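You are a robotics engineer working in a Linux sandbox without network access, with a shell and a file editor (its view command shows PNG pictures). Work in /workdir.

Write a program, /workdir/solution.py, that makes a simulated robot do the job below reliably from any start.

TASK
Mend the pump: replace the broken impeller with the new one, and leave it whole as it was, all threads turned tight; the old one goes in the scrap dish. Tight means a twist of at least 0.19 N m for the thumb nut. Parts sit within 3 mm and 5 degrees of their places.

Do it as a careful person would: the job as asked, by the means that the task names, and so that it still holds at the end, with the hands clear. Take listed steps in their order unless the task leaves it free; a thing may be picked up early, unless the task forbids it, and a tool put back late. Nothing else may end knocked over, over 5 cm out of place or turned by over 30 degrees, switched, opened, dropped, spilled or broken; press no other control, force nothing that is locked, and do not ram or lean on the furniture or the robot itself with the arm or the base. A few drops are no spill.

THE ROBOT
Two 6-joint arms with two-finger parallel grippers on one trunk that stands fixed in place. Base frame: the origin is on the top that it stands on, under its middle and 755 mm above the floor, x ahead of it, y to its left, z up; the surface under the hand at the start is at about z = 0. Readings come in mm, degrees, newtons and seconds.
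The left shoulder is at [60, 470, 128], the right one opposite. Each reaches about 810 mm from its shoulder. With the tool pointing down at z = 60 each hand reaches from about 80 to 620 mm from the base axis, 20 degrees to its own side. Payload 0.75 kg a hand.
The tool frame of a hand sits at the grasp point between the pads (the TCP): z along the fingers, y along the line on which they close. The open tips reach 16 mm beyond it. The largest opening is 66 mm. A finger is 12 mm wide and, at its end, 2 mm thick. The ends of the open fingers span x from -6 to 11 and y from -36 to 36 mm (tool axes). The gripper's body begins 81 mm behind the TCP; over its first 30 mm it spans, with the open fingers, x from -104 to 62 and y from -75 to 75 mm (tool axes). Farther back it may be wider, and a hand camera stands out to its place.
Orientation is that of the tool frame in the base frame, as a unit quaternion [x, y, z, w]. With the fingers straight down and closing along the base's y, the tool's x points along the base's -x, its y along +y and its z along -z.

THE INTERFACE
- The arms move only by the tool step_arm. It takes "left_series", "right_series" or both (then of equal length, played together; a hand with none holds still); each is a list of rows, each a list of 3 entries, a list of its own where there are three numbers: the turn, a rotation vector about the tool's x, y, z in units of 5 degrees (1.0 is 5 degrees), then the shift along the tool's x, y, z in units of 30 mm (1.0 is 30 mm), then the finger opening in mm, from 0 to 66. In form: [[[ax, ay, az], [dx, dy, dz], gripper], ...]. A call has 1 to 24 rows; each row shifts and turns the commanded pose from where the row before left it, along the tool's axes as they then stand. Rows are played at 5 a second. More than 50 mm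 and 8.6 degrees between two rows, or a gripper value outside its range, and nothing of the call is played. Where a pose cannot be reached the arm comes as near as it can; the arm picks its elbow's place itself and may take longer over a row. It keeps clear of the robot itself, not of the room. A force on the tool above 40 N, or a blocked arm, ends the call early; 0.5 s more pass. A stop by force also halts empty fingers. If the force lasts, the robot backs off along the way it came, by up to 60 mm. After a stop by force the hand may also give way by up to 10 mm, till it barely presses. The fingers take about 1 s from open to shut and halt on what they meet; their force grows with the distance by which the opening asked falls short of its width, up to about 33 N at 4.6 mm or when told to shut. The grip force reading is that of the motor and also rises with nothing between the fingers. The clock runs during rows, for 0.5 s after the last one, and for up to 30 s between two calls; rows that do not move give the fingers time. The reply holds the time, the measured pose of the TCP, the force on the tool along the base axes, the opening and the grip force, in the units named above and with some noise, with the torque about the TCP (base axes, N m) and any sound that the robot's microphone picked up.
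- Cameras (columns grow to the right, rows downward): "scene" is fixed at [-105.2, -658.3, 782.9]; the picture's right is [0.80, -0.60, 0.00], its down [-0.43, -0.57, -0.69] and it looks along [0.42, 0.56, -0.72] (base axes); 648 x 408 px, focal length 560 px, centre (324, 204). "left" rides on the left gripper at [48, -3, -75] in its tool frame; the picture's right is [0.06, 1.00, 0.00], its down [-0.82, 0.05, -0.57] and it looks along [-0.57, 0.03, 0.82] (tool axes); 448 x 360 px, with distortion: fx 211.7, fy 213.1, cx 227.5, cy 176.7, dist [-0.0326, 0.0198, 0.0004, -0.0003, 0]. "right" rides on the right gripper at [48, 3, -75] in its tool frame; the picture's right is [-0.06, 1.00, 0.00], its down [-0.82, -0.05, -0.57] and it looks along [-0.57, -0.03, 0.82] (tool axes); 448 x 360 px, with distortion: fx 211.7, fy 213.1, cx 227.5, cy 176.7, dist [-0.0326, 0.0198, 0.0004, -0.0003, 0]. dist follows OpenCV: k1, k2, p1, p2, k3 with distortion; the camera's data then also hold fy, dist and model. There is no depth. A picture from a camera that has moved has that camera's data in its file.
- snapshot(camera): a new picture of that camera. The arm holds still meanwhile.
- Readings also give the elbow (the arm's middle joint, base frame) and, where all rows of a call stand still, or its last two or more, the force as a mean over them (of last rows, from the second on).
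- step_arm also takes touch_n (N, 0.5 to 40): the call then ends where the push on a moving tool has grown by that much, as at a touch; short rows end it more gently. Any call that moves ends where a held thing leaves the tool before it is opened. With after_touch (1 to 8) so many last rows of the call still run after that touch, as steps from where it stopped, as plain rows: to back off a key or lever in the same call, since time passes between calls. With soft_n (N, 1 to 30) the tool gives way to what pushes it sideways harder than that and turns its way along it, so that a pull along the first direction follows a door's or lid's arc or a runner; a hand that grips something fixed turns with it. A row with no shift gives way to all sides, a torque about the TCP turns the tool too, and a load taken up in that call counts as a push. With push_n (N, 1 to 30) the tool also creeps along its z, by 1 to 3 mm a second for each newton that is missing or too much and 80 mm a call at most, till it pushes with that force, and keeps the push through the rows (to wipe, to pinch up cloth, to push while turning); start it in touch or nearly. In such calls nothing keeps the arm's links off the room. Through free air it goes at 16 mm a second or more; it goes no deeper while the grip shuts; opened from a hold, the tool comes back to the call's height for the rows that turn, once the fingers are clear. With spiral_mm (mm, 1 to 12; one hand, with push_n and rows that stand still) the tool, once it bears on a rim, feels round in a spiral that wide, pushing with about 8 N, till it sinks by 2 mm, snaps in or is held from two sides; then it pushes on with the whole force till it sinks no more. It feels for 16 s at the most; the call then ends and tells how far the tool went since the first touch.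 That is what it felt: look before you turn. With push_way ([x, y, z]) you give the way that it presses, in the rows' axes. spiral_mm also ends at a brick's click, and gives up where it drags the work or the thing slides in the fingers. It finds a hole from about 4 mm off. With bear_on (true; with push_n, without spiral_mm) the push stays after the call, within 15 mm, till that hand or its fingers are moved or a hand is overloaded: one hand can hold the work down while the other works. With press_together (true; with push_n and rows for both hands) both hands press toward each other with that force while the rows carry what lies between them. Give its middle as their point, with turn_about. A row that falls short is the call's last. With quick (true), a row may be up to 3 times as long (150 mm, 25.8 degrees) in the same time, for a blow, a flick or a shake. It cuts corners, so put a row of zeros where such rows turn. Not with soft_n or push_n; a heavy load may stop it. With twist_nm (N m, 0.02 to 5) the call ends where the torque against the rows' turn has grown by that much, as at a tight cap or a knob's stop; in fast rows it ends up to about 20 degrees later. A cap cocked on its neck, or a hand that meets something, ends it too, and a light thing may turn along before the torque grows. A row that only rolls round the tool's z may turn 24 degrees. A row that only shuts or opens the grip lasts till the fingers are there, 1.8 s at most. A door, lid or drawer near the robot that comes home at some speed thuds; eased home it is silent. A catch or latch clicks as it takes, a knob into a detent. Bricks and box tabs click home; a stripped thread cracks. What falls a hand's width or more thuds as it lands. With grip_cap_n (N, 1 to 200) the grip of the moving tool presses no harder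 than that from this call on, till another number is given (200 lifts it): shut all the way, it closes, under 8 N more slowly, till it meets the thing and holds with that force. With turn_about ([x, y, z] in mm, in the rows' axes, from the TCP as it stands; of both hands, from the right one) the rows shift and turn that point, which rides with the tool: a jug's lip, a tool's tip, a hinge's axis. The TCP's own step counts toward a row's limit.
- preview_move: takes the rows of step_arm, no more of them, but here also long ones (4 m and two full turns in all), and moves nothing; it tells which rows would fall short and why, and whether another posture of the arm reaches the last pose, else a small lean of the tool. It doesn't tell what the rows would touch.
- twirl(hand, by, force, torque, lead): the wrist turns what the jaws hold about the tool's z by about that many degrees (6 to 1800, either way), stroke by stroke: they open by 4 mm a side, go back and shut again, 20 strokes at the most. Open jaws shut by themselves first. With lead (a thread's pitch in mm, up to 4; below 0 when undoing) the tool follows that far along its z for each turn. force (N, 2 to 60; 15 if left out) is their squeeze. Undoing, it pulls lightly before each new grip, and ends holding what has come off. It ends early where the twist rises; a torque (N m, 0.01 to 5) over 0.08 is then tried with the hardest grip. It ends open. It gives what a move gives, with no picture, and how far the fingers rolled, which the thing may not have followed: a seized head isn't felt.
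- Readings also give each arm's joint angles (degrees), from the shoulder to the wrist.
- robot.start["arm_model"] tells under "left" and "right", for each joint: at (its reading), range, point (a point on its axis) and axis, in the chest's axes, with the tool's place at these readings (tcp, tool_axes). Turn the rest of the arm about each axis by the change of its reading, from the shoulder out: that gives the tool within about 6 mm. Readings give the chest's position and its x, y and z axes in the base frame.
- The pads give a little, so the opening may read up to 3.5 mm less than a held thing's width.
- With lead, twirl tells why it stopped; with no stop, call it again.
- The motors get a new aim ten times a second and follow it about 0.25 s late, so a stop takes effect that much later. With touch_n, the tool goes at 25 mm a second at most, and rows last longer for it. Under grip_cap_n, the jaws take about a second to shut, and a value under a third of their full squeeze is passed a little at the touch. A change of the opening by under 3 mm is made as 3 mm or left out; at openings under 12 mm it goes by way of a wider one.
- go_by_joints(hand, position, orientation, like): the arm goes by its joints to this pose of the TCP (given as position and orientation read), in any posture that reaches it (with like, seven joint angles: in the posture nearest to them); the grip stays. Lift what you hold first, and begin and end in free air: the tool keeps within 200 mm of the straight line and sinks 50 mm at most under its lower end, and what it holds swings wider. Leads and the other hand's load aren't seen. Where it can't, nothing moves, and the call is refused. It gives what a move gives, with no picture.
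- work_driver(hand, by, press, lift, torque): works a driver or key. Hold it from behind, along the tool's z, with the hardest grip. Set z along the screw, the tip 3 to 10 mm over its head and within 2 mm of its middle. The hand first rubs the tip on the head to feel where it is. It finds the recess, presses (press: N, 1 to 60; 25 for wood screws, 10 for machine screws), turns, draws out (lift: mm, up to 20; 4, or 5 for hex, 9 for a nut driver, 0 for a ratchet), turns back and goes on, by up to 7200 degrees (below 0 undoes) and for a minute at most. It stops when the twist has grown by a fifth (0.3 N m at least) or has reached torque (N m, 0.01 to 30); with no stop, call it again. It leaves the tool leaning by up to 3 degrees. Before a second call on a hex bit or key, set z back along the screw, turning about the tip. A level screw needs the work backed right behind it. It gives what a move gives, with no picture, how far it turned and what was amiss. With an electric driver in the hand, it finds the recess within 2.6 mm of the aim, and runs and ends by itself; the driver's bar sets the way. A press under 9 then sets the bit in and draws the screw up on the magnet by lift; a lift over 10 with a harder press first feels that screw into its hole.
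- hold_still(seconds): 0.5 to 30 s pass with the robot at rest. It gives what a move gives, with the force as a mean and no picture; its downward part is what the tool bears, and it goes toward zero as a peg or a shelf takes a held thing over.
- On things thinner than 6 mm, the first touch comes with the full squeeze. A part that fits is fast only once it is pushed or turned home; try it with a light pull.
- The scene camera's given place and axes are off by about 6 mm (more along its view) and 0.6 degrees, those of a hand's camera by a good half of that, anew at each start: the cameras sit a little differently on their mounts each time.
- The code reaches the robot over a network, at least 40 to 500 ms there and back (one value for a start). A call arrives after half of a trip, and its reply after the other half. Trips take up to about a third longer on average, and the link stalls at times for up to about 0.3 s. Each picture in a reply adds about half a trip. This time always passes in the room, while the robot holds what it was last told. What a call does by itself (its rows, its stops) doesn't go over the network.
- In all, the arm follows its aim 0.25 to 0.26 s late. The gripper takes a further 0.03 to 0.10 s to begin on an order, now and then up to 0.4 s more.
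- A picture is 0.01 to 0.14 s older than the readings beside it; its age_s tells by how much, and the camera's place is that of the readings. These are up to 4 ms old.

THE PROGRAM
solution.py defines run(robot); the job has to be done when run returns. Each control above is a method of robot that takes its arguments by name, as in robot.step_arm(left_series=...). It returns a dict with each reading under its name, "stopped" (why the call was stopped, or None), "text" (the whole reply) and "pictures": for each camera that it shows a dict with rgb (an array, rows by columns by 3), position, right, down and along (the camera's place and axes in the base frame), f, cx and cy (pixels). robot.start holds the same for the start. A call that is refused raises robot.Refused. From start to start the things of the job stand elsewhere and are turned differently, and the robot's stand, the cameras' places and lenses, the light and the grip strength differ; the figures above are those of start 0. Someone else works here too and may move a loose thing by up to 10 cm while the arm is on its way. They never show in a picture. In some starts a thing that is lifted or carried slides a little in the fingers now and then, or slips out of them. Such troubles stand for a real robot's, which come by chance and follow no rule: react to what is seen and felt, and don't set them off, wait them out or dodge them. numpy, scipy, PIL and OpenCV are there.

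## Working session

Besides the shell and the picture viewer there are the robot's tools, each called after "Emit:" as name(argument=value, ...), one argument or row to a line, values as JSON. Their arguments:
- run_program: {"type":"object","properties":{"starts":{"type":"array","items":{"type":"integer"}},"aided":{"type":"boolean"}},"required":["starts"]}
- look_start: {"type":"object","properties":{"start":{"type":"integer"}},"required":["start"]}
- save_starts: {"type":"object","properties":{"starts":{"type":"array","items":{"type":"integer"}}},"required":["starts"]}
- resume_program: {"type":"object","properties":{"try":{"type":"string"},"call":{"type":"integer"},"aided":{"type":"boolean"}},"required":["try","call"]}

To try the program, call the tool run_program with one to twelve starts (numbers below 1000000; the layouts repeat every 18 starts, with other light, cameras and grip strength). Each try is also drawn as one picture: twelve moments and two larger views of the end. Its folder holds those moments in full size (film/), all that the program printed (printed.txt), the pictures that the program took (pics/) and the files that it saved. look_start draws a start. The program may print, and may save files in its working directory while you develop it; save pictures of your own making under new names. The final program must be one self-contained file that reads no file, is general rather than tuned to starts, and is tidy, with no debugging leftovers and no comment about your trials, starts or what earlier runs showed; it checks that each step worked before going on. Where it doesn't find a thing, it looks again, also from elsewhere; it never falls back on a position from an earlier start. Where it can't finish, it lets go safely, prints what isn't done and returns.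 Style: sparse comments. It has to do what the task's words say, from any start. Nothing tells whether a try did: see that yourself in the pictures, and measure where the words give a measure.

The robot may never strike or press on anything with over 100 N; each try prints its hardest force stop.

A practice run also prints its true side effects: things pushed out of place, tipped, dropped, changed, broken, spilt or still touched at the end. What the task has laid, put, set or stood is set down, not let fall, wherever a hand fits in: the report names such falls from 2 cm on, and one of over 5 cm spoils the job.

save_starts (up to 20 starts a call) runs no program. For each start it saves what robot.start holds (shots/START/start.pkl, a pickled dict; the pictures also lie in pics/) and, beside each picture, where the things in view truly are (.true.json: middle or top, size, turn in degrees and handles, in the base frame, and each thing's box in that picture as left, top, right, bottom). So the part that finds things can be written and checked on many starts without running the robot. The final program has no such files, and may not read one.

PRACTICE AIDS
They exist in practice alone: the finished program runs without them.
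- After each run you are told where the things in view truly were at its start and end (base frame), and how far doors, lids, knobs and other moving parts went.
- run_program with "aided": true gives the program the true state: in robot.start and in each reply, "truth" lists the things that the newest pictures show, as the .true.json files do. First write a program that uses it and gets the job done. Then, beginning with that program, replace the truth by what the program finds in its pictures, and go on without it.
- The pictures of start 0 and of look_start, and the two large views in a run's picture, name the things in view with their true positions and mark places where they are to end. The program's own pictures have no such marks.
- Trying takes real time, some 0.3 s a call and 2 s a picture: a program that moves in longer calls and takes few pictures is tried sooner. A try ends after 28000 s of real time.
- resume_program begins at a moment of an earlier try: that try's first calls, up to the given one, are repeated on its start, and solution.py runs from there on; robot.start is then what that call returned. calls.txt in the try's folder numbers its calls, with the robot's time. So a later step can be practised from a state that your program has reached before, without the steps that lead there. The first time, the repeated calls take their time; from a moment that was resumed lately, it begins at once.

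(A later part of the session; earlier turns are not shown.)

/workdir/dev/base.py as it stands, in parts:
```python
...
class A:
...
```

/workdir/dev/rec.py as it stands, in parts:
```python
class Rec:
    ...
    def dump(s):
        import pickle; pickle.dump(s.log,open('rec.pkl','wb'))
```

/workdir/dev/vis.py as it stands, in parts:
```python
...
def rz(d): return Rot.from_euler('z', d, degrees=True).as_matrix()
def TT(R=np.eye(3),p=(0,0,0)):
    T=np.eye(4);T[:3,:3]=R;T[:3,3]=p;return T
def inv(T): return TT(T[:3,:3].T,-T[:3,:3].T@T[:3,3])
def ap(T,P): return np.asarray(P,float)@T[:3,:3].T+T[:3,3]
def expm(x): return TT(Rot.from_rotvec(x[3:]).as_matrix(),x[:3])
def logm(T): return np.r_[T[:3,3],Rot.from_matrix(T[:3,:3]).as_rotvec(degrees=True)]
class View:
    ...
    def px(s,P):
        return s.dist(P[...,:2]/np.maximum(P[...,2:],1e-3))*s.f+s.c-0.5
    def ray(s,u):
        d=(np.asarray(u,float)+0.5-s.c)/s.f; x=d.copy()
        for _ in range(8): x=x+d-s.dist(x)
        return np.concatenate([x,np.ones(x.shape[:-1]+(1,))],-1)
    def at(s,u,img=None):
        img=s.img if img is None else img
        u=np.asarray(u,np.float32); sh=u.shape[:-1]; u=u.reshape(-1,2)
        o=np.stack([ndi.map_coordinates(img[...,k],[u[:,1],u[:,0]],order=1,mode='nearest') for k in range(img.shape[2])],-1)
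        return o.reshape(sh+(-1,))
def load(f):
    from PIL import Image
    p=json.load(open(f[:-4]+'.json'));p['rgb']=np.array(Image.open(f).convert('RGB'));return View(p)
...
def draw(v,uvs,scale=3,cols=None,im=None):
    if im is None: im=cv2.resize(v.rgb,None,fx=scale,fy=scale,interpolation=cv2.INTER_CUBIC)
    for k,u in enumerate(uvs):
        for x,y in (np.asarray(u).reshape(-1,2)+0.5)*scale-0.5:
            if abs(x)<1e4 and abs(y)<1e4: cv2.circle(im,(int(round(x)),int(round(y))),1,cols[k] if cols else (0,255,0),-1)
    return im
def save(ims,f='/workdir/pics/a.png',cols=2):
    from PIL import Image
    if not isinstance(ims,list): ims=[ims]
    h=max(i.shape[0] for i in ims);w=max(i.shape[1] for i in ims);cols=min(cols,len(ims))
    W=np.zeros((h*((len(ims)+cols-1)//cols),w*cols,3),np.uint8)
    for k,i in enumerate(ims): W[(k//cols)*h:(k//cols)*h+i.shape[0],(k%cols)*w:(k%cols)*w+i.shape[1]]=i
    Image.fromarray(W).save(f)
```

```bash
cd /workdir/dev; cat > kin.py <<'EOF'
from vis import *
IDX=[0,1,3,4,5,6]
class Kin:
    def __init__(s,start,side):
        m=start['arm_model'][side]
        s.q0=np.array(m['at'])[IDX]; s.pt=np.array(m['point'])[IDX]; s.ax=np.array(m['axis'])[IDX]; s.ax/=np.linalg.norm(s.ax,axis=1)[:,None]
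        s.range=np.array(m['range'])[IDX]
        s.T0=TT(Rot.from_matrix(np.array(m['tool_axes']).T).as_matrix(),m['tcp'])
        s.C=TT(np.eye(3),[0,0,128])
    def fk(s,q,jac=False):
        T=s.C.copy(); J=[];A=[]
        for k in range(6):
            A.append((ap(T,s.pt[k]),T[:3,:3]@s.ax[k]))
            R=Rot.from_rotvec(s.ax[k]*(q[k]-s.q0[k]),degrees=True).as_matrix()
            T=T@TT(R,s.pt[k]-R@s.pt[k])
        T=T@s.T0
        if not jac: return T
        J=np.array([np.r_[np.cross(a,T[:3,3]-p)*np.pi/180,a] for p,a in A]).T
        return T,J
    def ik(s,T,q):
        q=np.array(q,float)
        for _ in range(30):
            F,J=s.fk(q,True)
            e=np.r_[T[:3,3]-F[:3,3],Rot.from_matrix(T[:3,:3]@F[:3,:3].T).as_rotvec(degrees=True)]
            if np.abs(e).max()<1e-4: break
            d=np.linalg.solve(J,e); q+=d*min(1,20/np.abs(d).max())
        return q
def pose(r,side='right'): return TT(Rot.from_quat(r[side+'_orientation']).as_matrix(),r[side+'_position'])
def jq(r,side='right'): return np.array(r[side+'_joint angles'])[IDX]
EOF
cat > t2.py <<'EOF'
from kin import *
import sys
L=pickle.load(open(sys.argv[1],'rb'))
K=Kin(L[0][2],'right')
Tc=pose(L[0][2])
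for i,(n,kw,r) in enumerate(L):
    if n!='step_arm': continue
    for a,d,g in kw['right_series']:
        Tc=Tc@TT(Rot.from_rotvec(np.array(a)*5,degrees=True).as_matrix(),np.array(d)*30)
    T=pose(r);q=jq(r)
    qm=K.ik(T,q);qc=K.ik(Tc,q)
    F,J=K.fk(qm,True)
    tau=J.T@np.r_[np.array(r['right_contact_force'])*180/np.pi/1000,r['right_ft_torque']]
    if i<int(sys.argv[2]): print(i,'qc',np.round(qc,1),'qm-qc',qm-qc,'tau',tau,'fk',np.round(logm(inv(T)@K.fk(q))[:3],1))
EOF
python3 t2.py ../runs/004_start7/rec.pkl 110
```

```text
1 qc [49.8 11.8 74.4  0.  93.9 -0.2] qm-qc [-0.26 -0.53  0.73  0.09  0.27  0.31] tau [-0.31  1.32  4.39 -0.24  2.96  0.02] fk [ 0.1  0.2 -0.3]
3 qc [50.3 19.2 74.   0.  86.8  0.3] qm-qc [-0.18 -0.5   0.69  0.04  0.43 -0.08] tau [-0.23  1.14  4.69 -0.22  3.4  -0.04] fk [-0.  -0.3 -0.2]
5 qc [50.3 19.7 73.3  0.  87.   0.3] qm-qc [-0.17 -0.37  0.52  0.1   0.05 -0.08] tau [-0.31  1.54  5.13 -0.22  3.17 -0.05] fk [-0.2  0.2 -0.3]
6 qc [50.3 20.1 72.7  0.  87.3  0.3] qm-qc [-0.12 -0.28  0.33  0.05  0.05 -0.02] tau [ 0.2   1.18  4.93 -0.01  3.14 -0.02] fk [ 0.2 -0.1 -0.2]
7 qc [50.3 20.5 72.   0.  87.5  0.3] qm-qc [-0.14 -0.22  0.36  0.05 -0.03 -0.05] tau [ 0.11  1.72  5.11 -0.02  3.01 -0.02] fk [0.2 0.1 0. ]
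9 qc [50.3 20.9 71.4  0.  87.7  0.3] qm-qc [-0.17 -0.21  0.41  0.1  -0.   -0.07] tau [ 0.06  1.44  5.04 -0.04  3.19 -0.02] fk [-0.   0.2 -0.3]
10 qc [50.3 21.4 70.7  0.  88.   0.3] qm-qc [-0.13 -0.13  0.33  0.1   0.   -0.04] tau [-0.02  1.6   5.09 -0.09  3.08 -0.03] fk [ 0.  -0.1 -0.6]
11 qc [50.3 21.8 70.   0.  88.2  0.3] qm-qc [-0.13 -0.12  0.1   0.1   0.23 -0.03] tau [-0.12  1.73  4.99 -0.14  3.   -0.03] fk [-0.2 -0.1 -0.1]
13 qc [50.3 21.4 70.7  0.  88.   0.3] qm-qc [-0.14  0.33 -0.6   0.1   0.48 -0.04] tau [-0.17 -0.01  1.45 -0.19  1.24 -0.04] fk [-0.2 -0.1 -0.1]
14 qc [50.3 20.9 71.4  0.  87.7  0.3] qm-qc [ 0.    0.73 -0.44 -0.22  0.32 -0.05] tau [-0.23 -1.14 -2.97 -0.04 -1.58 -0.02] fk [0.1 0.  0.5]
15 qc [50.3 20.5 72.   0.  87.5  0.3] qm-qc [-0.02  1.15 -0.66 -0.18  0.48 -0.07] tau [-0.59 -1.28 -3.76 -0.17 -2.15 -0.05] fk [-0.2 -0.3  0.4]
17 qc [50.3 20.1 72.7  0.  87.3  0.3] qm-qc [-0.02  1.57 -0.59 -0.18  0.25 -0.07] tau [-0.28 -1.05 -4.52 -0.08 -2.88 -0.05] fk [-0.  -0.3 -0.5]
18 qc [50.3 19.7 73.3  0.  87.   0.3] qm-qc [-0.03  1.93 -0.6  -0.14  0.26 -0.08] tau [-0.68 -0.82 -4.84 -0.21 -3.26 -0.02] fk [-0.2 -0.4 -0.2]
19 qc [50.3 19.2 74.   0.  86.8  0.3] qm-qc [ 0.01  2.09 -0.47 -0.19  0.12 -0.04] tau [ 0.15 -0.43 -5.18  0.1  -3.7  -0.04] fk [ 0.1 -0.5 -0.1]
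21 qc [50.3 18.8 74.6  0.  86.6  0.3] qm-qc [-0.    2.01 -0.51 -0.19  0.24 -0.04] tau [ 0.01 -0.38 -5.03  0.05 -3.59 -0.  ] fk [-0.3 -0.4 -0.1]
22 qc [50.3 18.4 75.3  0.  86.4  0.3] qm-qc [ 0.    1.82 -0.24 -0.19  0.16 -0.04] tau [-0.36 -0.78 -5.53 -0.1  -3.77 -0.05] fk [ 0.  -0.5 -0. ]
23 qc [50.3 18.  75.9  0.  86.2  0.3] qm-qc [-0.02  1.9  -0.46 -0.19  0.3  -0.05] tau [-0.48 -0.04 -5.04 -0.2  -3.72 -0.06] fk [-0.1 -0.3  0.3]
25 qc [50.3 18.4 75.3  0.  86.4  0.3] qm-qc [-0.    1.41  0.31 -0.19  0.02 -0.04] tau [-0.3   1.8   0.35 -0.08 -0.75 -0.05] fk [-0.3 -0.4 -0.2]
26 qc [50.3 18.8 74.6  0.  86.6  0.3] qm-qc [ 0.    1.02  0.58 -0.19 -0.11 -0.04] tau [-0.13  2.64  3.19  0.01  1.   -0.03] fk [-0.  -0.5  0.5]
27 qc [50.3 19.2 74.   0.  86.8  0.3] qm-qc [ 0.03  0.69  0.68 -0.23 -0.25 -0.  ] tau [-0.08  2.59  3.57  0.03  1.22 -0.03] fk [ 0.2  0.2 -0.1]
29 qc [50.6 19.2 74.   0.  86.8  0.6] qm-qc [-0.05  0.57  0.68 -0.17 -0.29 -0.1 ] tau [ 0.08  2.48  3.58  0.1   1.32 -0.04] fk [-0.1  0.3  0.3]
30 qc [50.9 19.2 74.   0.  86.8  0.8] qm-qc [ 0.03  0.55  0.43 -0.22 -0.11 -0.01] tau [-0.08  1.85  3.05  0.01  1.27 -0.07] fk [-0.   0.2 -0. ]
31 qc [51.1 19.3 74.   0.  86.8  1.1] qm-qc [-0.08  0.54  0.46 -0.21 -0.13 -0.12] tau [-0.39  2.55  3.96 -0.09  1.59 -0.02] fk [-0.1 -0.2 -0.7]
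33 qc [51.4 19.3 74.   0.  86.8  1.3] qm-qc [ 0.03  0.54  0.45 -0.21 -0.12 -0.01] tau [-0.01  0.98  0.82  0.06  0.14 -0.02] fk [-0.1  0.2 -0.6]
34 qc [51.6 19.3 73.9  0.  86.8  1.6] qm-qc [-0.03  0.56  0.32 -0.21 -0.01 -0.07] tau [-0.05  1.78  3.8   0.02  1.95 -0.03] fk [ 0.1  0.2 -0.1]
35 qc [51.9 19.3 73.9  0.  86.8  1.8] qm-qc [-0.03  0.49  0.39 -0.25 -0.11 -0.07] tau [-0.26  1.57  3.49 -0.04  1.77 -0.03] fk [ 0.1 -0.1  0.1]
37 qc [51.6 19.3 73.9  0.  86.8  1.6] qm-qc [ 0.24  0.53  0.29 -0.25 -0.05  0.2 ] tau [0.25 1.31 2.25 0.21 0.92 0.04] fk [-0.1 -0.2 -0.2]
38 qc [51.4 19.3 74.   0.  86.8  1.3] qm-qc [ 0.25  0.53  0.23 -0.15 -0.04  0.36] tau [0.17 1.84 3.2  0.14 1.41 0.04] fk [ 0.1 -0.3 -0.4]
39 qc [51.1 19.3 74.   0.  86.8  1.1] qm-qc [ 0.32  0.58  0.14 -0.15  0.    0.42] tau [-0.06  1.39  3.15  0.08  1.67  0.05] fk [ 0.2 -0.3 -0.3]
41 qc [50.9 19.2 74.   0.  86.8  0.8] qm-qc [ 0.25  0.58  0.08 -0.16  0.06  0.35] tau [-0.05  1.49  2.53  0.08  1.11  0.04] fk [-0.1 -0.1 -0.5]
42 qc [50.6 19.2 74.   0.  86.8  0.6] qm-qc [ 0.2   0.57  0.05 -0.16  0.09  0.42] tau [0.1  0.53 0.43 0.11 0.03 0.05] fk [-0.2 -0.2 -0.3]
43 qc [50.3 19.2 74.   0.  86.8  0.3] qm-qc [ 0.28  0.65 -0.1  -0.16  0.17  0.49] tau [0.71 0.73 1.27 0.35 0.55 0.02] fk [0.1 0.4 0.7]
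45 qc [50.1 19.2 74.   0.  86.8  0.1] qm-qc [ 0.26  0.65 -0.09 -0.17  0.15  0.47] tau [ 0.23  0.65  0.35  0.21 -0.16  0.06] fk [0.1 0.2 0.6]
46 qc [49.8 19.2 74.   0.  86.8 -0.2] qm-qc [ 0.24  0.67 -0.11 -0.17  0.16  0.35] tau [ 0.38  0.07  0.14  0.24 -0.02  0.06] fk [-0.2 -0.   0.1]
47 qc [49.6 19.2 74.   0.  86.8 -0.5] qm-qc [ 0.36  0.68 -0.18 -0.17  0.21  0.47] tau [0.36 0.8  1.66 0.21 0.75 0.02] fk [-0.   0.3  0.3]
49 qc [49.8 19.2 74.   0.  86.8 -0.2] qm-qc [ 0.13  0.61 -0.09 -0.22  0.08  0.24] tau [0.13 0.07 0.13 0.14 0.13 0.01] fk [-0.   0.3  0.4]
50 qc [50.1 19.2 74.   0.  86.8  0.1] qm-qc [-0.02  0.61 -0.07 -0.22  0.07  0.04] tau [-0.21  0.86  1.19 -0.07  0.33 -0.06] fk [-0.   0.3  0.3]
51 qc [50.3 19.2 74.   0.  86.8  0.3] qm-qc [ 0.    0.58 -0.04 -0.22  0.07  0.06] tau [-0.51 -0.65 -1.6  -0.18 -0.81 -0.02] fk [-0.1  0.4 -0.4]
53 qc [50.3 19.2 73.6  0.  87.2  0.3] qm-qc [-0.01  0.64  0.26 -0.17 -0.18  0.05] tau [-0.08  1.14  1.66 -0.01  0.47 -0.03] fk [ 0.   0.4 -0.4]
54 qc [50.3 19.2 73.3  0.  87.6  0.3] qm-qc [ 0.04  0.66  0.32 -0.22 -0.11 -0.  ] tau [ 0.03  1.89  3.45  0.06  1.51 -0.02] fk [-0.1  0.2 -0.5]
55 qc [50.3 19.2 72.9  0.  87.9  0.3] qm-qc [ 0.    0.64  0.42 -0.17 -0.1  -0.04] tau [ 0.04  2.18  3.46  0.09  1.39 -0.03] fk [-0.   0.3  0.3]
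57 qc [50.3 19.2 72.6  0.  88.3  0.3] qm-qc [ 0.05  0.6   0.41 -0.22 -0.14  0.  ] tau [ 0.02  2.55  4.04  0.06  1.68 -0.01] fk [0.1 0.1 0.6]
58 qc [50.3 19.2 72.2  0.  88.7  0.3] qm-qc [ 0.03  0.68  0.37 -0.17 -0.08 -0.02] tau [ 0.01  2.35  3.79  0.04  1.6  -0.05] fk [-0.   0.1  0.6]
59 qc [50.3 19.1 71.8  0.  89.1  0.3] qm-qc [ 0.02  0.72  0.44 -0.17 -0.19 -0.03] tau [-0.22  2.58  3.97 -0.07  1.61 -0.01] fk [0.1 0.2 0.4]
61 qc [50.3 19.2 72.2  0.  88.7  0.3] qm-qc [ 0.06  0.7  -0.09 -0.22  0.25  0.01] tau [-0.03  1.54  3.06  0.01  1.62 -0.  ] fk [-0.2  0.   0.2]
62 qc [50.3 19.2 72.6  0.  88.3  0.3] qm-qc [ 0.03  0.73 -0.53 -0.17  0.52 -0.02] tau [ 0.04 -0.36 -0.33  0.06  0.16 -0.01] fk [0.1 0.1 0.3]
63 qc [50.3 19.2 72.9  0.  87.9  0.3] qm-qc [ 0.07  0.69 -0.47 -0.22  0.39  0.02] tau [ 0.32 -1.51 -3.4   0.2  -1.69  0.01] fk [ 0.1 -0.1 -0.4]
65 qc [50.3 19.2 73.3  0.  87.6  0.3] qm-qc [ 0.08  0.64 -0.44 -0.22  0.41  0.03] tau [-0.28 -1.73 -3.33 -0.11 -1.52  0.01] fk [-0.4 -0.2 -0.6]
66 qc [50.3 19.2 73.6  0.  87.2  0.3] qm-qc [ 0.04  0.66 -0.53 -0.22  0.48 -0.  ] tau [ 0.12 -1.41 -2.96  0.07 -1.39 -0.04] fk [ 0.2  0.1 -0.2]
67 qc [50.3 19.2 74.   0.  86.8  0.3] qm-qc [ 0.    0.49 -0.23 -0.16  0.2  -0.04] tau [ 0.21 -1.55 -3.45  0.08 -1.7  -0.03] fk [0.  0.3 0.2]
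69 qc [50.3 19.3 74.3  0.  86.4  0.3] qm-qc [ 0.03  0.5  -0.55 -0.21  0.41 -0.02] tau [ 0.46 -1.3  -2.12  0.27 -0.76  0.01] fk [-0.2  0.2 -0.2]
70 qc [50.3 19.3 74.7  0.  86.1  0.3] qm-qc [ 0.07  0.45 -0.44 -0.21  0.34  0.02] tau [ 0.32 -1.66 -2.74  0.14 -1.06 -0.04] fk [-0.3 -0.1 -0.3]
71 qc [50.3 19.3 75.   0.  85.7  0.3] qm-qc [ 0.03  0.47 -0.56 -0.21  0.44 -0.01] tau [-0.01 -1.49 -2.72  0.01 -1.14 -0.05] fk [-0.   0.2 -0.2]
73 qc [50.3 19.3 74.7  0.  86.1  0.3] qm-qc [ 0.03  0.5  -0.15 -0.21  0.   -0.01] tau [-0.24  0.09  0.83 -0.1   0.42  0.  ] fk [ 0.3  0.2 -0.1]
74 qc [50.3 19.3 74.3  0.  86.4  0.3] qm-qc [ 0.03  0.58  0.09 -0.22 -0.06 -0.01] tau [-0.36  0.87  1.24 -0.14  0.27 -0.02] fk [ 0.4  0.2 -0. ]
75 qc [50.3 19.2 74.   0.  86.8  0.3] qm-qc [ 0.04  0.58  0.37 -0.22 -0.08  0.  ] tau [-0.08  2.31  3.93 -0.02  1.7   0.  ] fk [0.1 0.1 0.1]
77 qc [50.3 19.2 74.   0.  86.8 40.3] qm-qc [ 0.08  0.55  0.07 -0.24 -0.05 -0.35] tau [-0.37  1.87  3.99 -0.13  2.09 -0.05] fk [ 0.1 -0.2 -0.2]
79 qc [50.3 19.2 74.   0.  86.8 80.3] qm-qc [ 0.09  0.6  -0.07 -0.29  0.09 -0.35] tau [-0.19  0.31  0.14 -0.06 -0.04 -0.05] fk [-0.1  0.1 -0.4]
81 qc [ 50.4  19.2  74.1   0.   86.7 120.3] qm-qc [ 0.04  0.62 -0.12 -0.17  0.17 -0.31] tau [ 0.36  0.75  1.5   0.17  1.01 -0.04] fk [-0.3 -0.1 -0.3]
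83 qc [50.3 19.2 74.   0.  86.8 80.3] qm-qc [ 0.02  0.59 -0.19 -0.18  0.27  0.41] tau [-0.07 -0.23 -0.53 -0.   -0.04  0.02] fk [ 0.  -0.  -0.3]
85 qc [50.3 19.2 74.   0.  86.8 40.3] qm-qc [ 0.06  0.64 -0.28 -0.24  0.21  0.43] tau [0.36 0.58 1.59 0.07 0.8  0.02] fk [ 0.2 -0.2 -0.2]
87 qc [50.3 19.2 74.   0.  86.8  0.3] qm-qc [ 0.04  0.57 -0.22 -0.22  0.26  0.51] tau [ 0.36 -0.36 -1.33  0.24 -0.64  0.01] fk [-0.1  0.5 -0.5]
89 qc [ 50.4  19.3  74.   -0.   86.8 -39.7] qm-qc [-0.03  0.6  -0.25 -0.06  0.24  0.3 ] tau [ 0.28 -0.44 -1.06  0.01 -0.7   0.01] fk [ 0.   0.2 -0.5]
91 qc [ 50.4  19.2  74.   -0.   86.8 -79.7] qm-qc [ 0.01  0.62 -0.3  -0.11  0.13  0.43] tau [ 0.08 -0.55 -1.24  0.01 -0.76  0.  ] fk [-0.3  0.1 -0.4]
93 qc [  50.4   19.2   74.    -0.    86.7 -119.7] qm-qc [ 0.01  0.63 -0.32 -0.13  0.3   0.69] tau [-0.46  0.03  0.39 -0.22  0.18  0.05] fk [-0.2 -0.2 -0.4]
95 qc [  50.4   19.2   74.    -0.    86.7 -159.7] qm-qc [ 0.    0.68 -0.44 -0.11  0.4   0.35] tau [-0.33  1.52  3.22 -0.22  1.58  0.02] fk [-0.1 -0.2 -0.2]
97 qc [  50.4   19.2   74.    -0.    86.7 -119.7] qm-qc [-0.01  0.56 -0.23 -0.1   0.02 -0.36] tau [ 0.24 -0.06 -0.31  0.05 -0.3  -0.05] fk [-0.4 -0.  -0.3]
99 qc [ 50.4  19.2  74.   -0.   86.8 -79.7] qm-qc [-0.01  0.61 -0.32 -0.12  0.15 -0.31] tau [-0.04  0.3  -0.29 -0.11 -0.49  0.  ] fk [ 0.3  0.  -0.3]
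101 qc [ 50.4  19.3  74.   -0.   86.8 -39.7] qm-qc [-0.03  0.62 -0.32 -0.06  0.27 -0.51] tau [-0.15  0.74  1.03 -0.17  0.2  -0.03] fk [ 0.1 -0.3 -0.4]
103 qc [50.3 19.2 74.   0.  86.8  0.3] qm-qc [-0.01  0.65 -0.38 -0.12  0.29 -0.32] tau [ 0.18  0.29  0.52 -0.01  0.1  -0.04] fk [ 0.1 -0.2 -0.3]
105 qc [48.2 19.3 74.   5.  86.9 -2.2] qm-qc [ 0.26  0.63 -0.47 -0.62  0.27  0.2 ] tau [ 0.11 -0.86 -1.44  0.07 -0.53  0.03] fk [-0.  -0.1 -0.1]
107 qc [46.  19.5 74.1 10.  87.2 -4.6] qm-qc [ 0.3   0.43 -0.59 -0.71  0.11  0.37] tau [-0.18 -1.39 -2.6   0.04 -1.42  0.01] fk [-0.1  0.2  0.1]
109 qc [48.2 19.3 74.   5.  86.9 -2.2] qm-qc [-0.15  0.58 -0.35  0.26  0.23 -0.16] tau [-0.4  -0.01 -0.37 -0.11 -0.34 -0.05] fk [-0.   0.   0.2]
```

```bash
cd /workdir/dev; cat > geo.py <<'EOF'
from vis import *
from scipy.optimize import least_squares
# materials
BG,BLACK,WHITE,BRASS,STEEL,YELLOW,HOLE,BLUE,RED,FINGER,PLATE=range(11)
def cyl(x,y,r,z0,z1,mat,T=None,edges='tbs',name=None): return dict(kind='c',T=(np.eye(4) if T is None else T)@TT(p=[x,y,0]),r=r,z=(z0,z1),mat=mat,edges=edges,name=name)
def box(lo,hi,mat,T=None,edges='tbs',name=None): return dict(kind='b',T=np.eye(4) if T is None else T,lo=np.array(lo,float),hi=np.array(hi,float),mat=mat,edges=edges,name=name)
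def cast(solids,d):
    """solids in camera frame: list of (solid, Tcam_solid); d rays. returns depth, index, face"""
    best=np.full(len(d),np.inf); who=np.full(len(d),-1); face=np.zeros(len(d),int)
    for k,(s,T) in enumerate(solids):
        o=-T[:3,:3].T@T[:3,3]; e=d@T[:3,:3]; e=np.where(np.abs(e)<1e-9,1e-9,e)
        if s['kind']=='c':
            a=e[:,0]**2+e[:,1]**2; b=e[:,0]*o[0]+e[:,1]*o[1]; c=o[0]**2+o[1]**2-s['r']**2
            D=b*b-a*c; ok=D>0; D=np.sqrt(np.maximum(D,0))
            ta=(s['z'][0]-o[2])/e[:,2]; tb=(s['z'][1]-o[2])/e[:,2]
            n=np.stack([(-b-D)/a,np.minimum(ta,tb)],1); f=np.minimum((-b+D)/a,np.maximum(ta,tb))
        else:
            ta=(s['lo']-o)/e; tb=(s['hi']-o)/e
            n=np.minimum(ta,tb); f=np.maximum(ta,tb).min(1); ok=True
        t=n.max(1); h=ok&(t<f)&(t>0)&(t<best)
        best[h]=t[h]; who[h]=k; face[h]=n.argmax(1)[h]
    return best,who,face
def outline(s,T,step=2.5/212):
    """edge points and tangents in the solid's frame"""
    o=-T[:3,:3].T@T[:3,3]; P=[];D=[]
    def seg(a,b):
        a=np.array(a,float);b=np.array(b,float);L=np.linalg.norm(b-a)
        n=int(np.clip(L/(step*np.linalg.norm((a+b)/2-o)),1,80)); t=(np.arange(n)+.5)/n
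        P.append(a+t[:,None]*(b-a));D.append(np.tile((b-a)/L,(n,1)))
    if s['kind']=='c':
        r=s['r']
        for z,k in zip(s['z'],'bt'):
            if k in s['edges']:
                n=int(np.clip(2*np.pi*r/(step*np.linalg.norm(o-[0,0,z])),12,160)); a=np.arange(n)*2*np.pi/n
                P.append(np.c_[r*np.cos(a),r*np.sin(a),z+0*a]);D.append(np.c_[-np.sin(a),np.cos(a),0*a])
        h=np.hypot(o[0],o[1])
        if 's' in s['edges'] and h>r*1.02:
            for sg in (-1,1):
                a=np.arctan2(o[1],o[0])+sg*np.arccos(r/h); x,y=r*np.cos(a),r*np.sin(a)
                seg([x,y,s['z'][0]],[x,y,s['z'][1]])
    else:
        (x0,y0,z0),(x1,y1,z1)=s['lo'],s['hi']; c=[(x0,y0),(x1,y0),(x1,y1),(x0,y1)]
        for i in range(4):
            if 'b' in s['edges']: seg([*c[i-1],z0],[*c[i],z0])
            if 't' in s['edges']: seg([*c[i-1],z1],[*c[i],z1])
            if 's' in s['edges']: seg([*c[i],z0],[*c[i],z1])
    if not P: return np.zeros((0,3)),np.zeros((0,3))
    return np.concatenate(P),np.concatenate(D)
STUDS=[52*np.array([np.cos(np.radians(a)),np.sin(np.radians(a))]) for a in (0,115,-115)]
G=dict(pl_x=68,pl_y=75,pl_z=3,fl_r=63,fl_z=56,fl_t=8,nut_r=12.3,nut_z=112,nut_t=9,nut_h=3.3,body_r=30,body_z=96,in_r=14,in_h=10.5,in_z=124,post_r=8,out_r=11,out_z=76,out_x=63)
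def motor(g):
    return [box([-g['pl_x'],-g['pl_y'],0],[g['pl_x'],g['pl_y'],g['pl_z']],PLATE,edges='t',name='plate'),
        box([-62,-36,3],[-20,36,42],YELLOW,edges=''),cyl(0,0,45,3,50,BLACK,edges=''),
        cyl(0,0,g['fl_r'],g['fl_z']-g['fl_t'],g['fl_z'],BLACK,name='flange')]
def housing(g):
    Ry=TT(Rot.from_euler('y',-90,degrees=True).as_matrix(),[0,0,g['out_z']])
    return [cyl(0,0,g['body_r'],56,g['body_z'],WHITE,name='body'),cyl(0,0,g['in_r'],g['body_z'],g['in_z'],WHITE,edges='t',name='inlet'),cyl(0,0,g['in_r']+1.2,g['body_z'],g['in_z']-4,WHITE,edges=''),
        cyl(0,0,g['in_h'],g['in_z']-.01,g['in_z']+.01,HOLE,edges='t',name='inhole'),cyl(0,0,g['out_r'],20,g['out_x']-10,WHITE,T=Ry,edges='s',name='outlet'),cyl(0,0,g['out_r']+1.2,g['out_x']-10,g['out_x'],WHITE,T=Ry,edges='')]+\
        [cyl(*s,g['post_r'],58,96,WHITE,edges='s',name='post') for s in STUDS]+[box([25,-2,60],[46,2,92],WHITE,T=TT(rz(a)),edges='') for a in (0,115,-115)]
def nut(g,x=0,y=0):
    z=g['nut_z']
    return [cyl(x,y,g['nut_r'],z-g['nut_t'],z,BRASS,edges='t',name='nut'),cyl(x,y,8,z-16,z-8,BRASS,edges=''),cyl(x,y,g['nut_h'],z-.01,z+.01,HOLE,edges='t',name='nuthole')]
def pump(g): return motor(g)+housing(g)+sum([nut(g,*s) for s in STUDS],[])
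def samples(v,solids,T,mask=None):
    S=[(s,T@s['T']) for s in solids]; P=[];D=[];K=[]
    for k,(s,Ts) in enumerate(S):
        p,d=outline(s,Ts); P.append(ap(Ts,p));D.append(d@Ts[:3,:3].T);K.append(np.full(len(p),k))
    P=np.concatenate(P);D=np.concatenate(D);K=np.concatenate(K)
    u=v.px(P); t=v.px(P+0.1*D)-u; t/=np.linalg.norm(t,axis=1)[:,None]+1e-9; n=np.c_[t[:,1],-t[:,0]]
    H,W=v.rgb.shape[:2]
    ok=(P[:,2]>20)&(u[:,0]>4)&(u[:,1]>4)&(u[:,0]<W-5)&(u[:,1]<H-5)&(np.hypot(P[:,0],P[:,1])<1.6*P[:,2])
    if mask is not None: ok&=~mask[np.clip(u[:,1].astype(int),0,H-1),np.clip(u[:,0].astype(int),0,W-1)]
    P,D,K,u,n=P[ok],D[ok],K[ok],u[ok],n[ok]
    ok=cast(S,P/P[:,2:])[0]>P[:,2]-0.5
    P,D,K,u,n=P[ok],D[ok],K[ok],u[ok],n[ok]
    mats=np.array([s['mat'] for s in solids]+[BG])
    sides=[cast(S,v.ray(u+k*n)) for k in (-3,-0.4,0.4,3)]
    m=[mats[s[1]] for s in sides]
    ok=(m[0]==m[1])&(m[2]==m[3])&(m[1]!=m[2])
    return dict(P=ap(inv(T),P)[ok],K=K[ok],u=u[ok],n=n[ok],a=m[1][ok],b=m[2][ok])
COL=np.array([[150,85,50],[50,47,45],[195,190,178],[175,125,35],[150,150,150],[190,150,30],[60,50,40],[40,70,160],[180,40,30],[35,32,32],[200,200,200]],float)
def feat(c):
    l=np.log(c+20); return np.stack([0.5*l.mean(-1),l[...,0]-l[...,2],2*(l[...,1]-0.5*l[...,0]-0.5*l[...,2])],-1)
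def measure(v,s,L):
    o=np.arange(-L-3,L+3.01,0.5); u,n=s['u'],s['n']; t=np.c_[-n[:,1],n[:,0]]
    pts=u[:,None]+o[None,:,None]*n[:,None]
    c=sum(v.at(pts+k*t[:,None]) for k in (-0.9,0,0.9))/3
    F=feat(c); w=feat(COL[s['b']])-feat(COL[s['a']]); w/=np.linalg.norm(w,axis=1)[:,None]
    f=np.einsum('nkc,nc->nk',F,w); g=f[:,4:]-f[:,:-4]; g=g[:,4:-4]; oo=o[6:-6]
    sc=g*np.exp(-0.5*(oo/(L*0.9))**2); i=sc.argmax(1); ar=np.arange(len(i)); st=g[ar,i]; i=i+6
    for _ in range(2):
        win=c[ar[:,None],np.clip(i[:,None]+np.arange(-4,5),0,len(o)-1)]
        dc=win[:,-1]-win[:,0]; pr=np.einsum('nkc,nc->nk',win-win[:,:1],dc)/((dc**2).sum(1)[:,None]+1e-6)
        d=np.maximum(np.diff(pr,axis=1),0)**2
        off=o[i]+(d*(np.arange(8)-3.5)*.5).sum(1)/(d.sum(1)+1e-9)
        i=np.clip(np.round((off-o[0])*2).astype(int),0,len(o)-1)
    s['m']=u+off[:,None]*n; s['w']=np.clip((st-0.03)/0.1,0,1)*np.clip(np.linalg.norm(dc,axis=1)/40,0,1); s['pol']=np.sign(dc.sum(1)); s['dl']=dc.mean(1)
    return s
def jac(v,Pc,n):
    J=np.stack([((v.px(Pc+0.05*e)-v.px(Pc-0.05*e))*n).sum(1)/0.1 for e in np.eye(3)],1)
    return J
def fit(v,solids,T,mask=None,sched=(12,8,5,3,2,2)):
    for L in sched:
        s=measure(v,samples(v,solids,T,mask),L)
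        if len(s['w'])<20: return T,s
        for it in range(5):
            Pc=ap(T,s['P']); r=((v.px(Pc)-s['m'])*s['n']).sum(1); J=jac(v,Pc,s['n']); c=Pc.mean(0)
            J=np.c_[J,np.cross(Pc-c,J)]
            w=s['w']/(1+(r/(L*0.25))**2)
            x=-np.linalg.solve(J.T@(w[:,None]*J)+np.diag([.01]*3+[100]*3),J.T@(w*r))
            T=TT(p=c)@expm(x)@TT(p=-c)@T
        s['r']=r; s['H']=J.T@(w[:,None]*J)
    return T,s
def fingermask(v):
    d=(v.img.max(2)<90).astype(np.uint8)
    m=np.zeros(d.shape,np.uint8)
    cv2.fillPoly(m,[np.array([[0,150],[150,118],[172,122],[172,160],[110,360],[0,360]]),np.array([[448,150],[300,112],[284,116],[284,150],[370,360],[448,360]])],1)
    return m>0
def show(v,s,scale=3):
    ok=(s['w']>0.3)&(np.abs(s['r'])<1)
    return draw(v,[s['u'][ok],s['u'][~ok]],scale,[(0,255,0),(255,0,255)])
EOF
cat > t3.py <<'EOF'
from geo import *
from kin import *
import sys,time
out={}
for run,Tp,E in [('004_start7',TT(rz(-4),[360,-110,0]),None),('004_start0',TT(rz(11),[229,-112,0]),None)]:
    L=pickle.load(open(f'../runs/{run}/rec.pkl','rb'))
    ims=[];res=[]
    for i,(n,kw,r) in enumerate(L):
        if n!='snapshot': last=r; continue
        if last['right_grip_width']<60: continue
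        v=View(r['pictures']['right']); Tt=pose(last); m=fingermask(v)
        if E is None:
            best=None
            for dx in (-15,0,15):
              for dy in (-15,0,15):
                T,s=fit(v,pump(G),inv(v.T)@TT(p=[dx,dy,0])@Tp,m,(16,12,8,5,3,2))
                sc=(s['w']*(np.abs(s['r'])<1)).sum()
                if best is None or sc>best[0]: best=(sc,T)
            T0=best[1]
        else: T0=inv(TT(E[:3,:3]@v.T[:3,:3],v.T[:3,3]+E[:3,3]))@Tp
        t=time.time();T,s=fit(v,pump(G),T0,m)
        Tc=Tp@inv(T); E=TT(Tc[:3,:3]@v.T[:3,:3].T,Tc[:3,3]-v.T[:3,3])
        ok=(s['w']>.3)&(np.abs(s['r'])<1)
        if i<8 or i>140: print(i,logm(E),len(ok),ok.sum(),np.std(s['r'][ok]).round(2),round(time.time()-t,2))
        res.append((i,T))
        if i in (4,80,96): ims.append(show(v,s)[:720,300:1100])
    out[run]=res
    save(ims,f'/workdir/pics/{"a" if run[-1]=="7" else "b"}.png')
pickle.dump(out,open('t3.pkl','wb'))
EOF
python3 t3.py
```

```text
2 [-6.45 13.1   1.33  0.55 -5.52  1.88] 401 292 0.33 0.11
4 [-7.66 12.29  0.6   0.98 -5.68  2.32] 408 250 0.32 0.1
142 [-6.09 11.89  2.15  0.88 -5.55  2.86] 361 238 0.37 0.09
144 [-6.25 13.7   1.03 -0.64 -5.86  2.82] 320 215 0.38 0.08
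146 [-8.36 13.34  0.3   1.51 -5.25  2.68] 240 156 0.42 0.08
148 [-6.05 12.19  4.37  0.82 -5.2   2.76] 246 146 0.34 0.09
150 [-7.68 12.8   0.7   0.83 -5.47  1.78] 362 248 0.43 0.09
152 [-6.   12.75  2.51  0.8  -5.41  1.87] 332 247 0.34 0.09
166 [-6.12 13.15  2.5   0.65 -5.46  1.78] 333 248 0.32 0.1
2 [ 5.01 -1.9   3.45 -2.78 -0.98 -0.82] 357 256 0.35 0.09
4 [ 4.47 -2.3   2.48 -2.59 -1.02 -0.39] 425 265 0.4 0.1
142 [ 7.02 -2.45  3.18 -2.57 -1.03 -0.44] 350 229 0.43 0.09
144 [ 6.32 -0.55  3.95 -3.26 -0.43  0.06] 292 202 0.36 0.08
146 [ 6.7  -3.88  2.18 -2.05 -0.71 -0.42] 326 237 0.36 0.09
148 [ 7.05 -2.99  3.48 -2.54 -1.35 -0.4 ] 287 183 0.39 0.09
150 [ 5.04 -1.48  2.56 -2.72 -0.85 -0.67] 393 279 0.4 0.1
152 [ 7.32 -1.99  3.13 -2.64 -0.87 -0.86] 316 235 0.42 0.09
166 [ 6.36 -2.53  3.03 -2.51 -0.98 -0.93] 309 216 0.39 0.09
```

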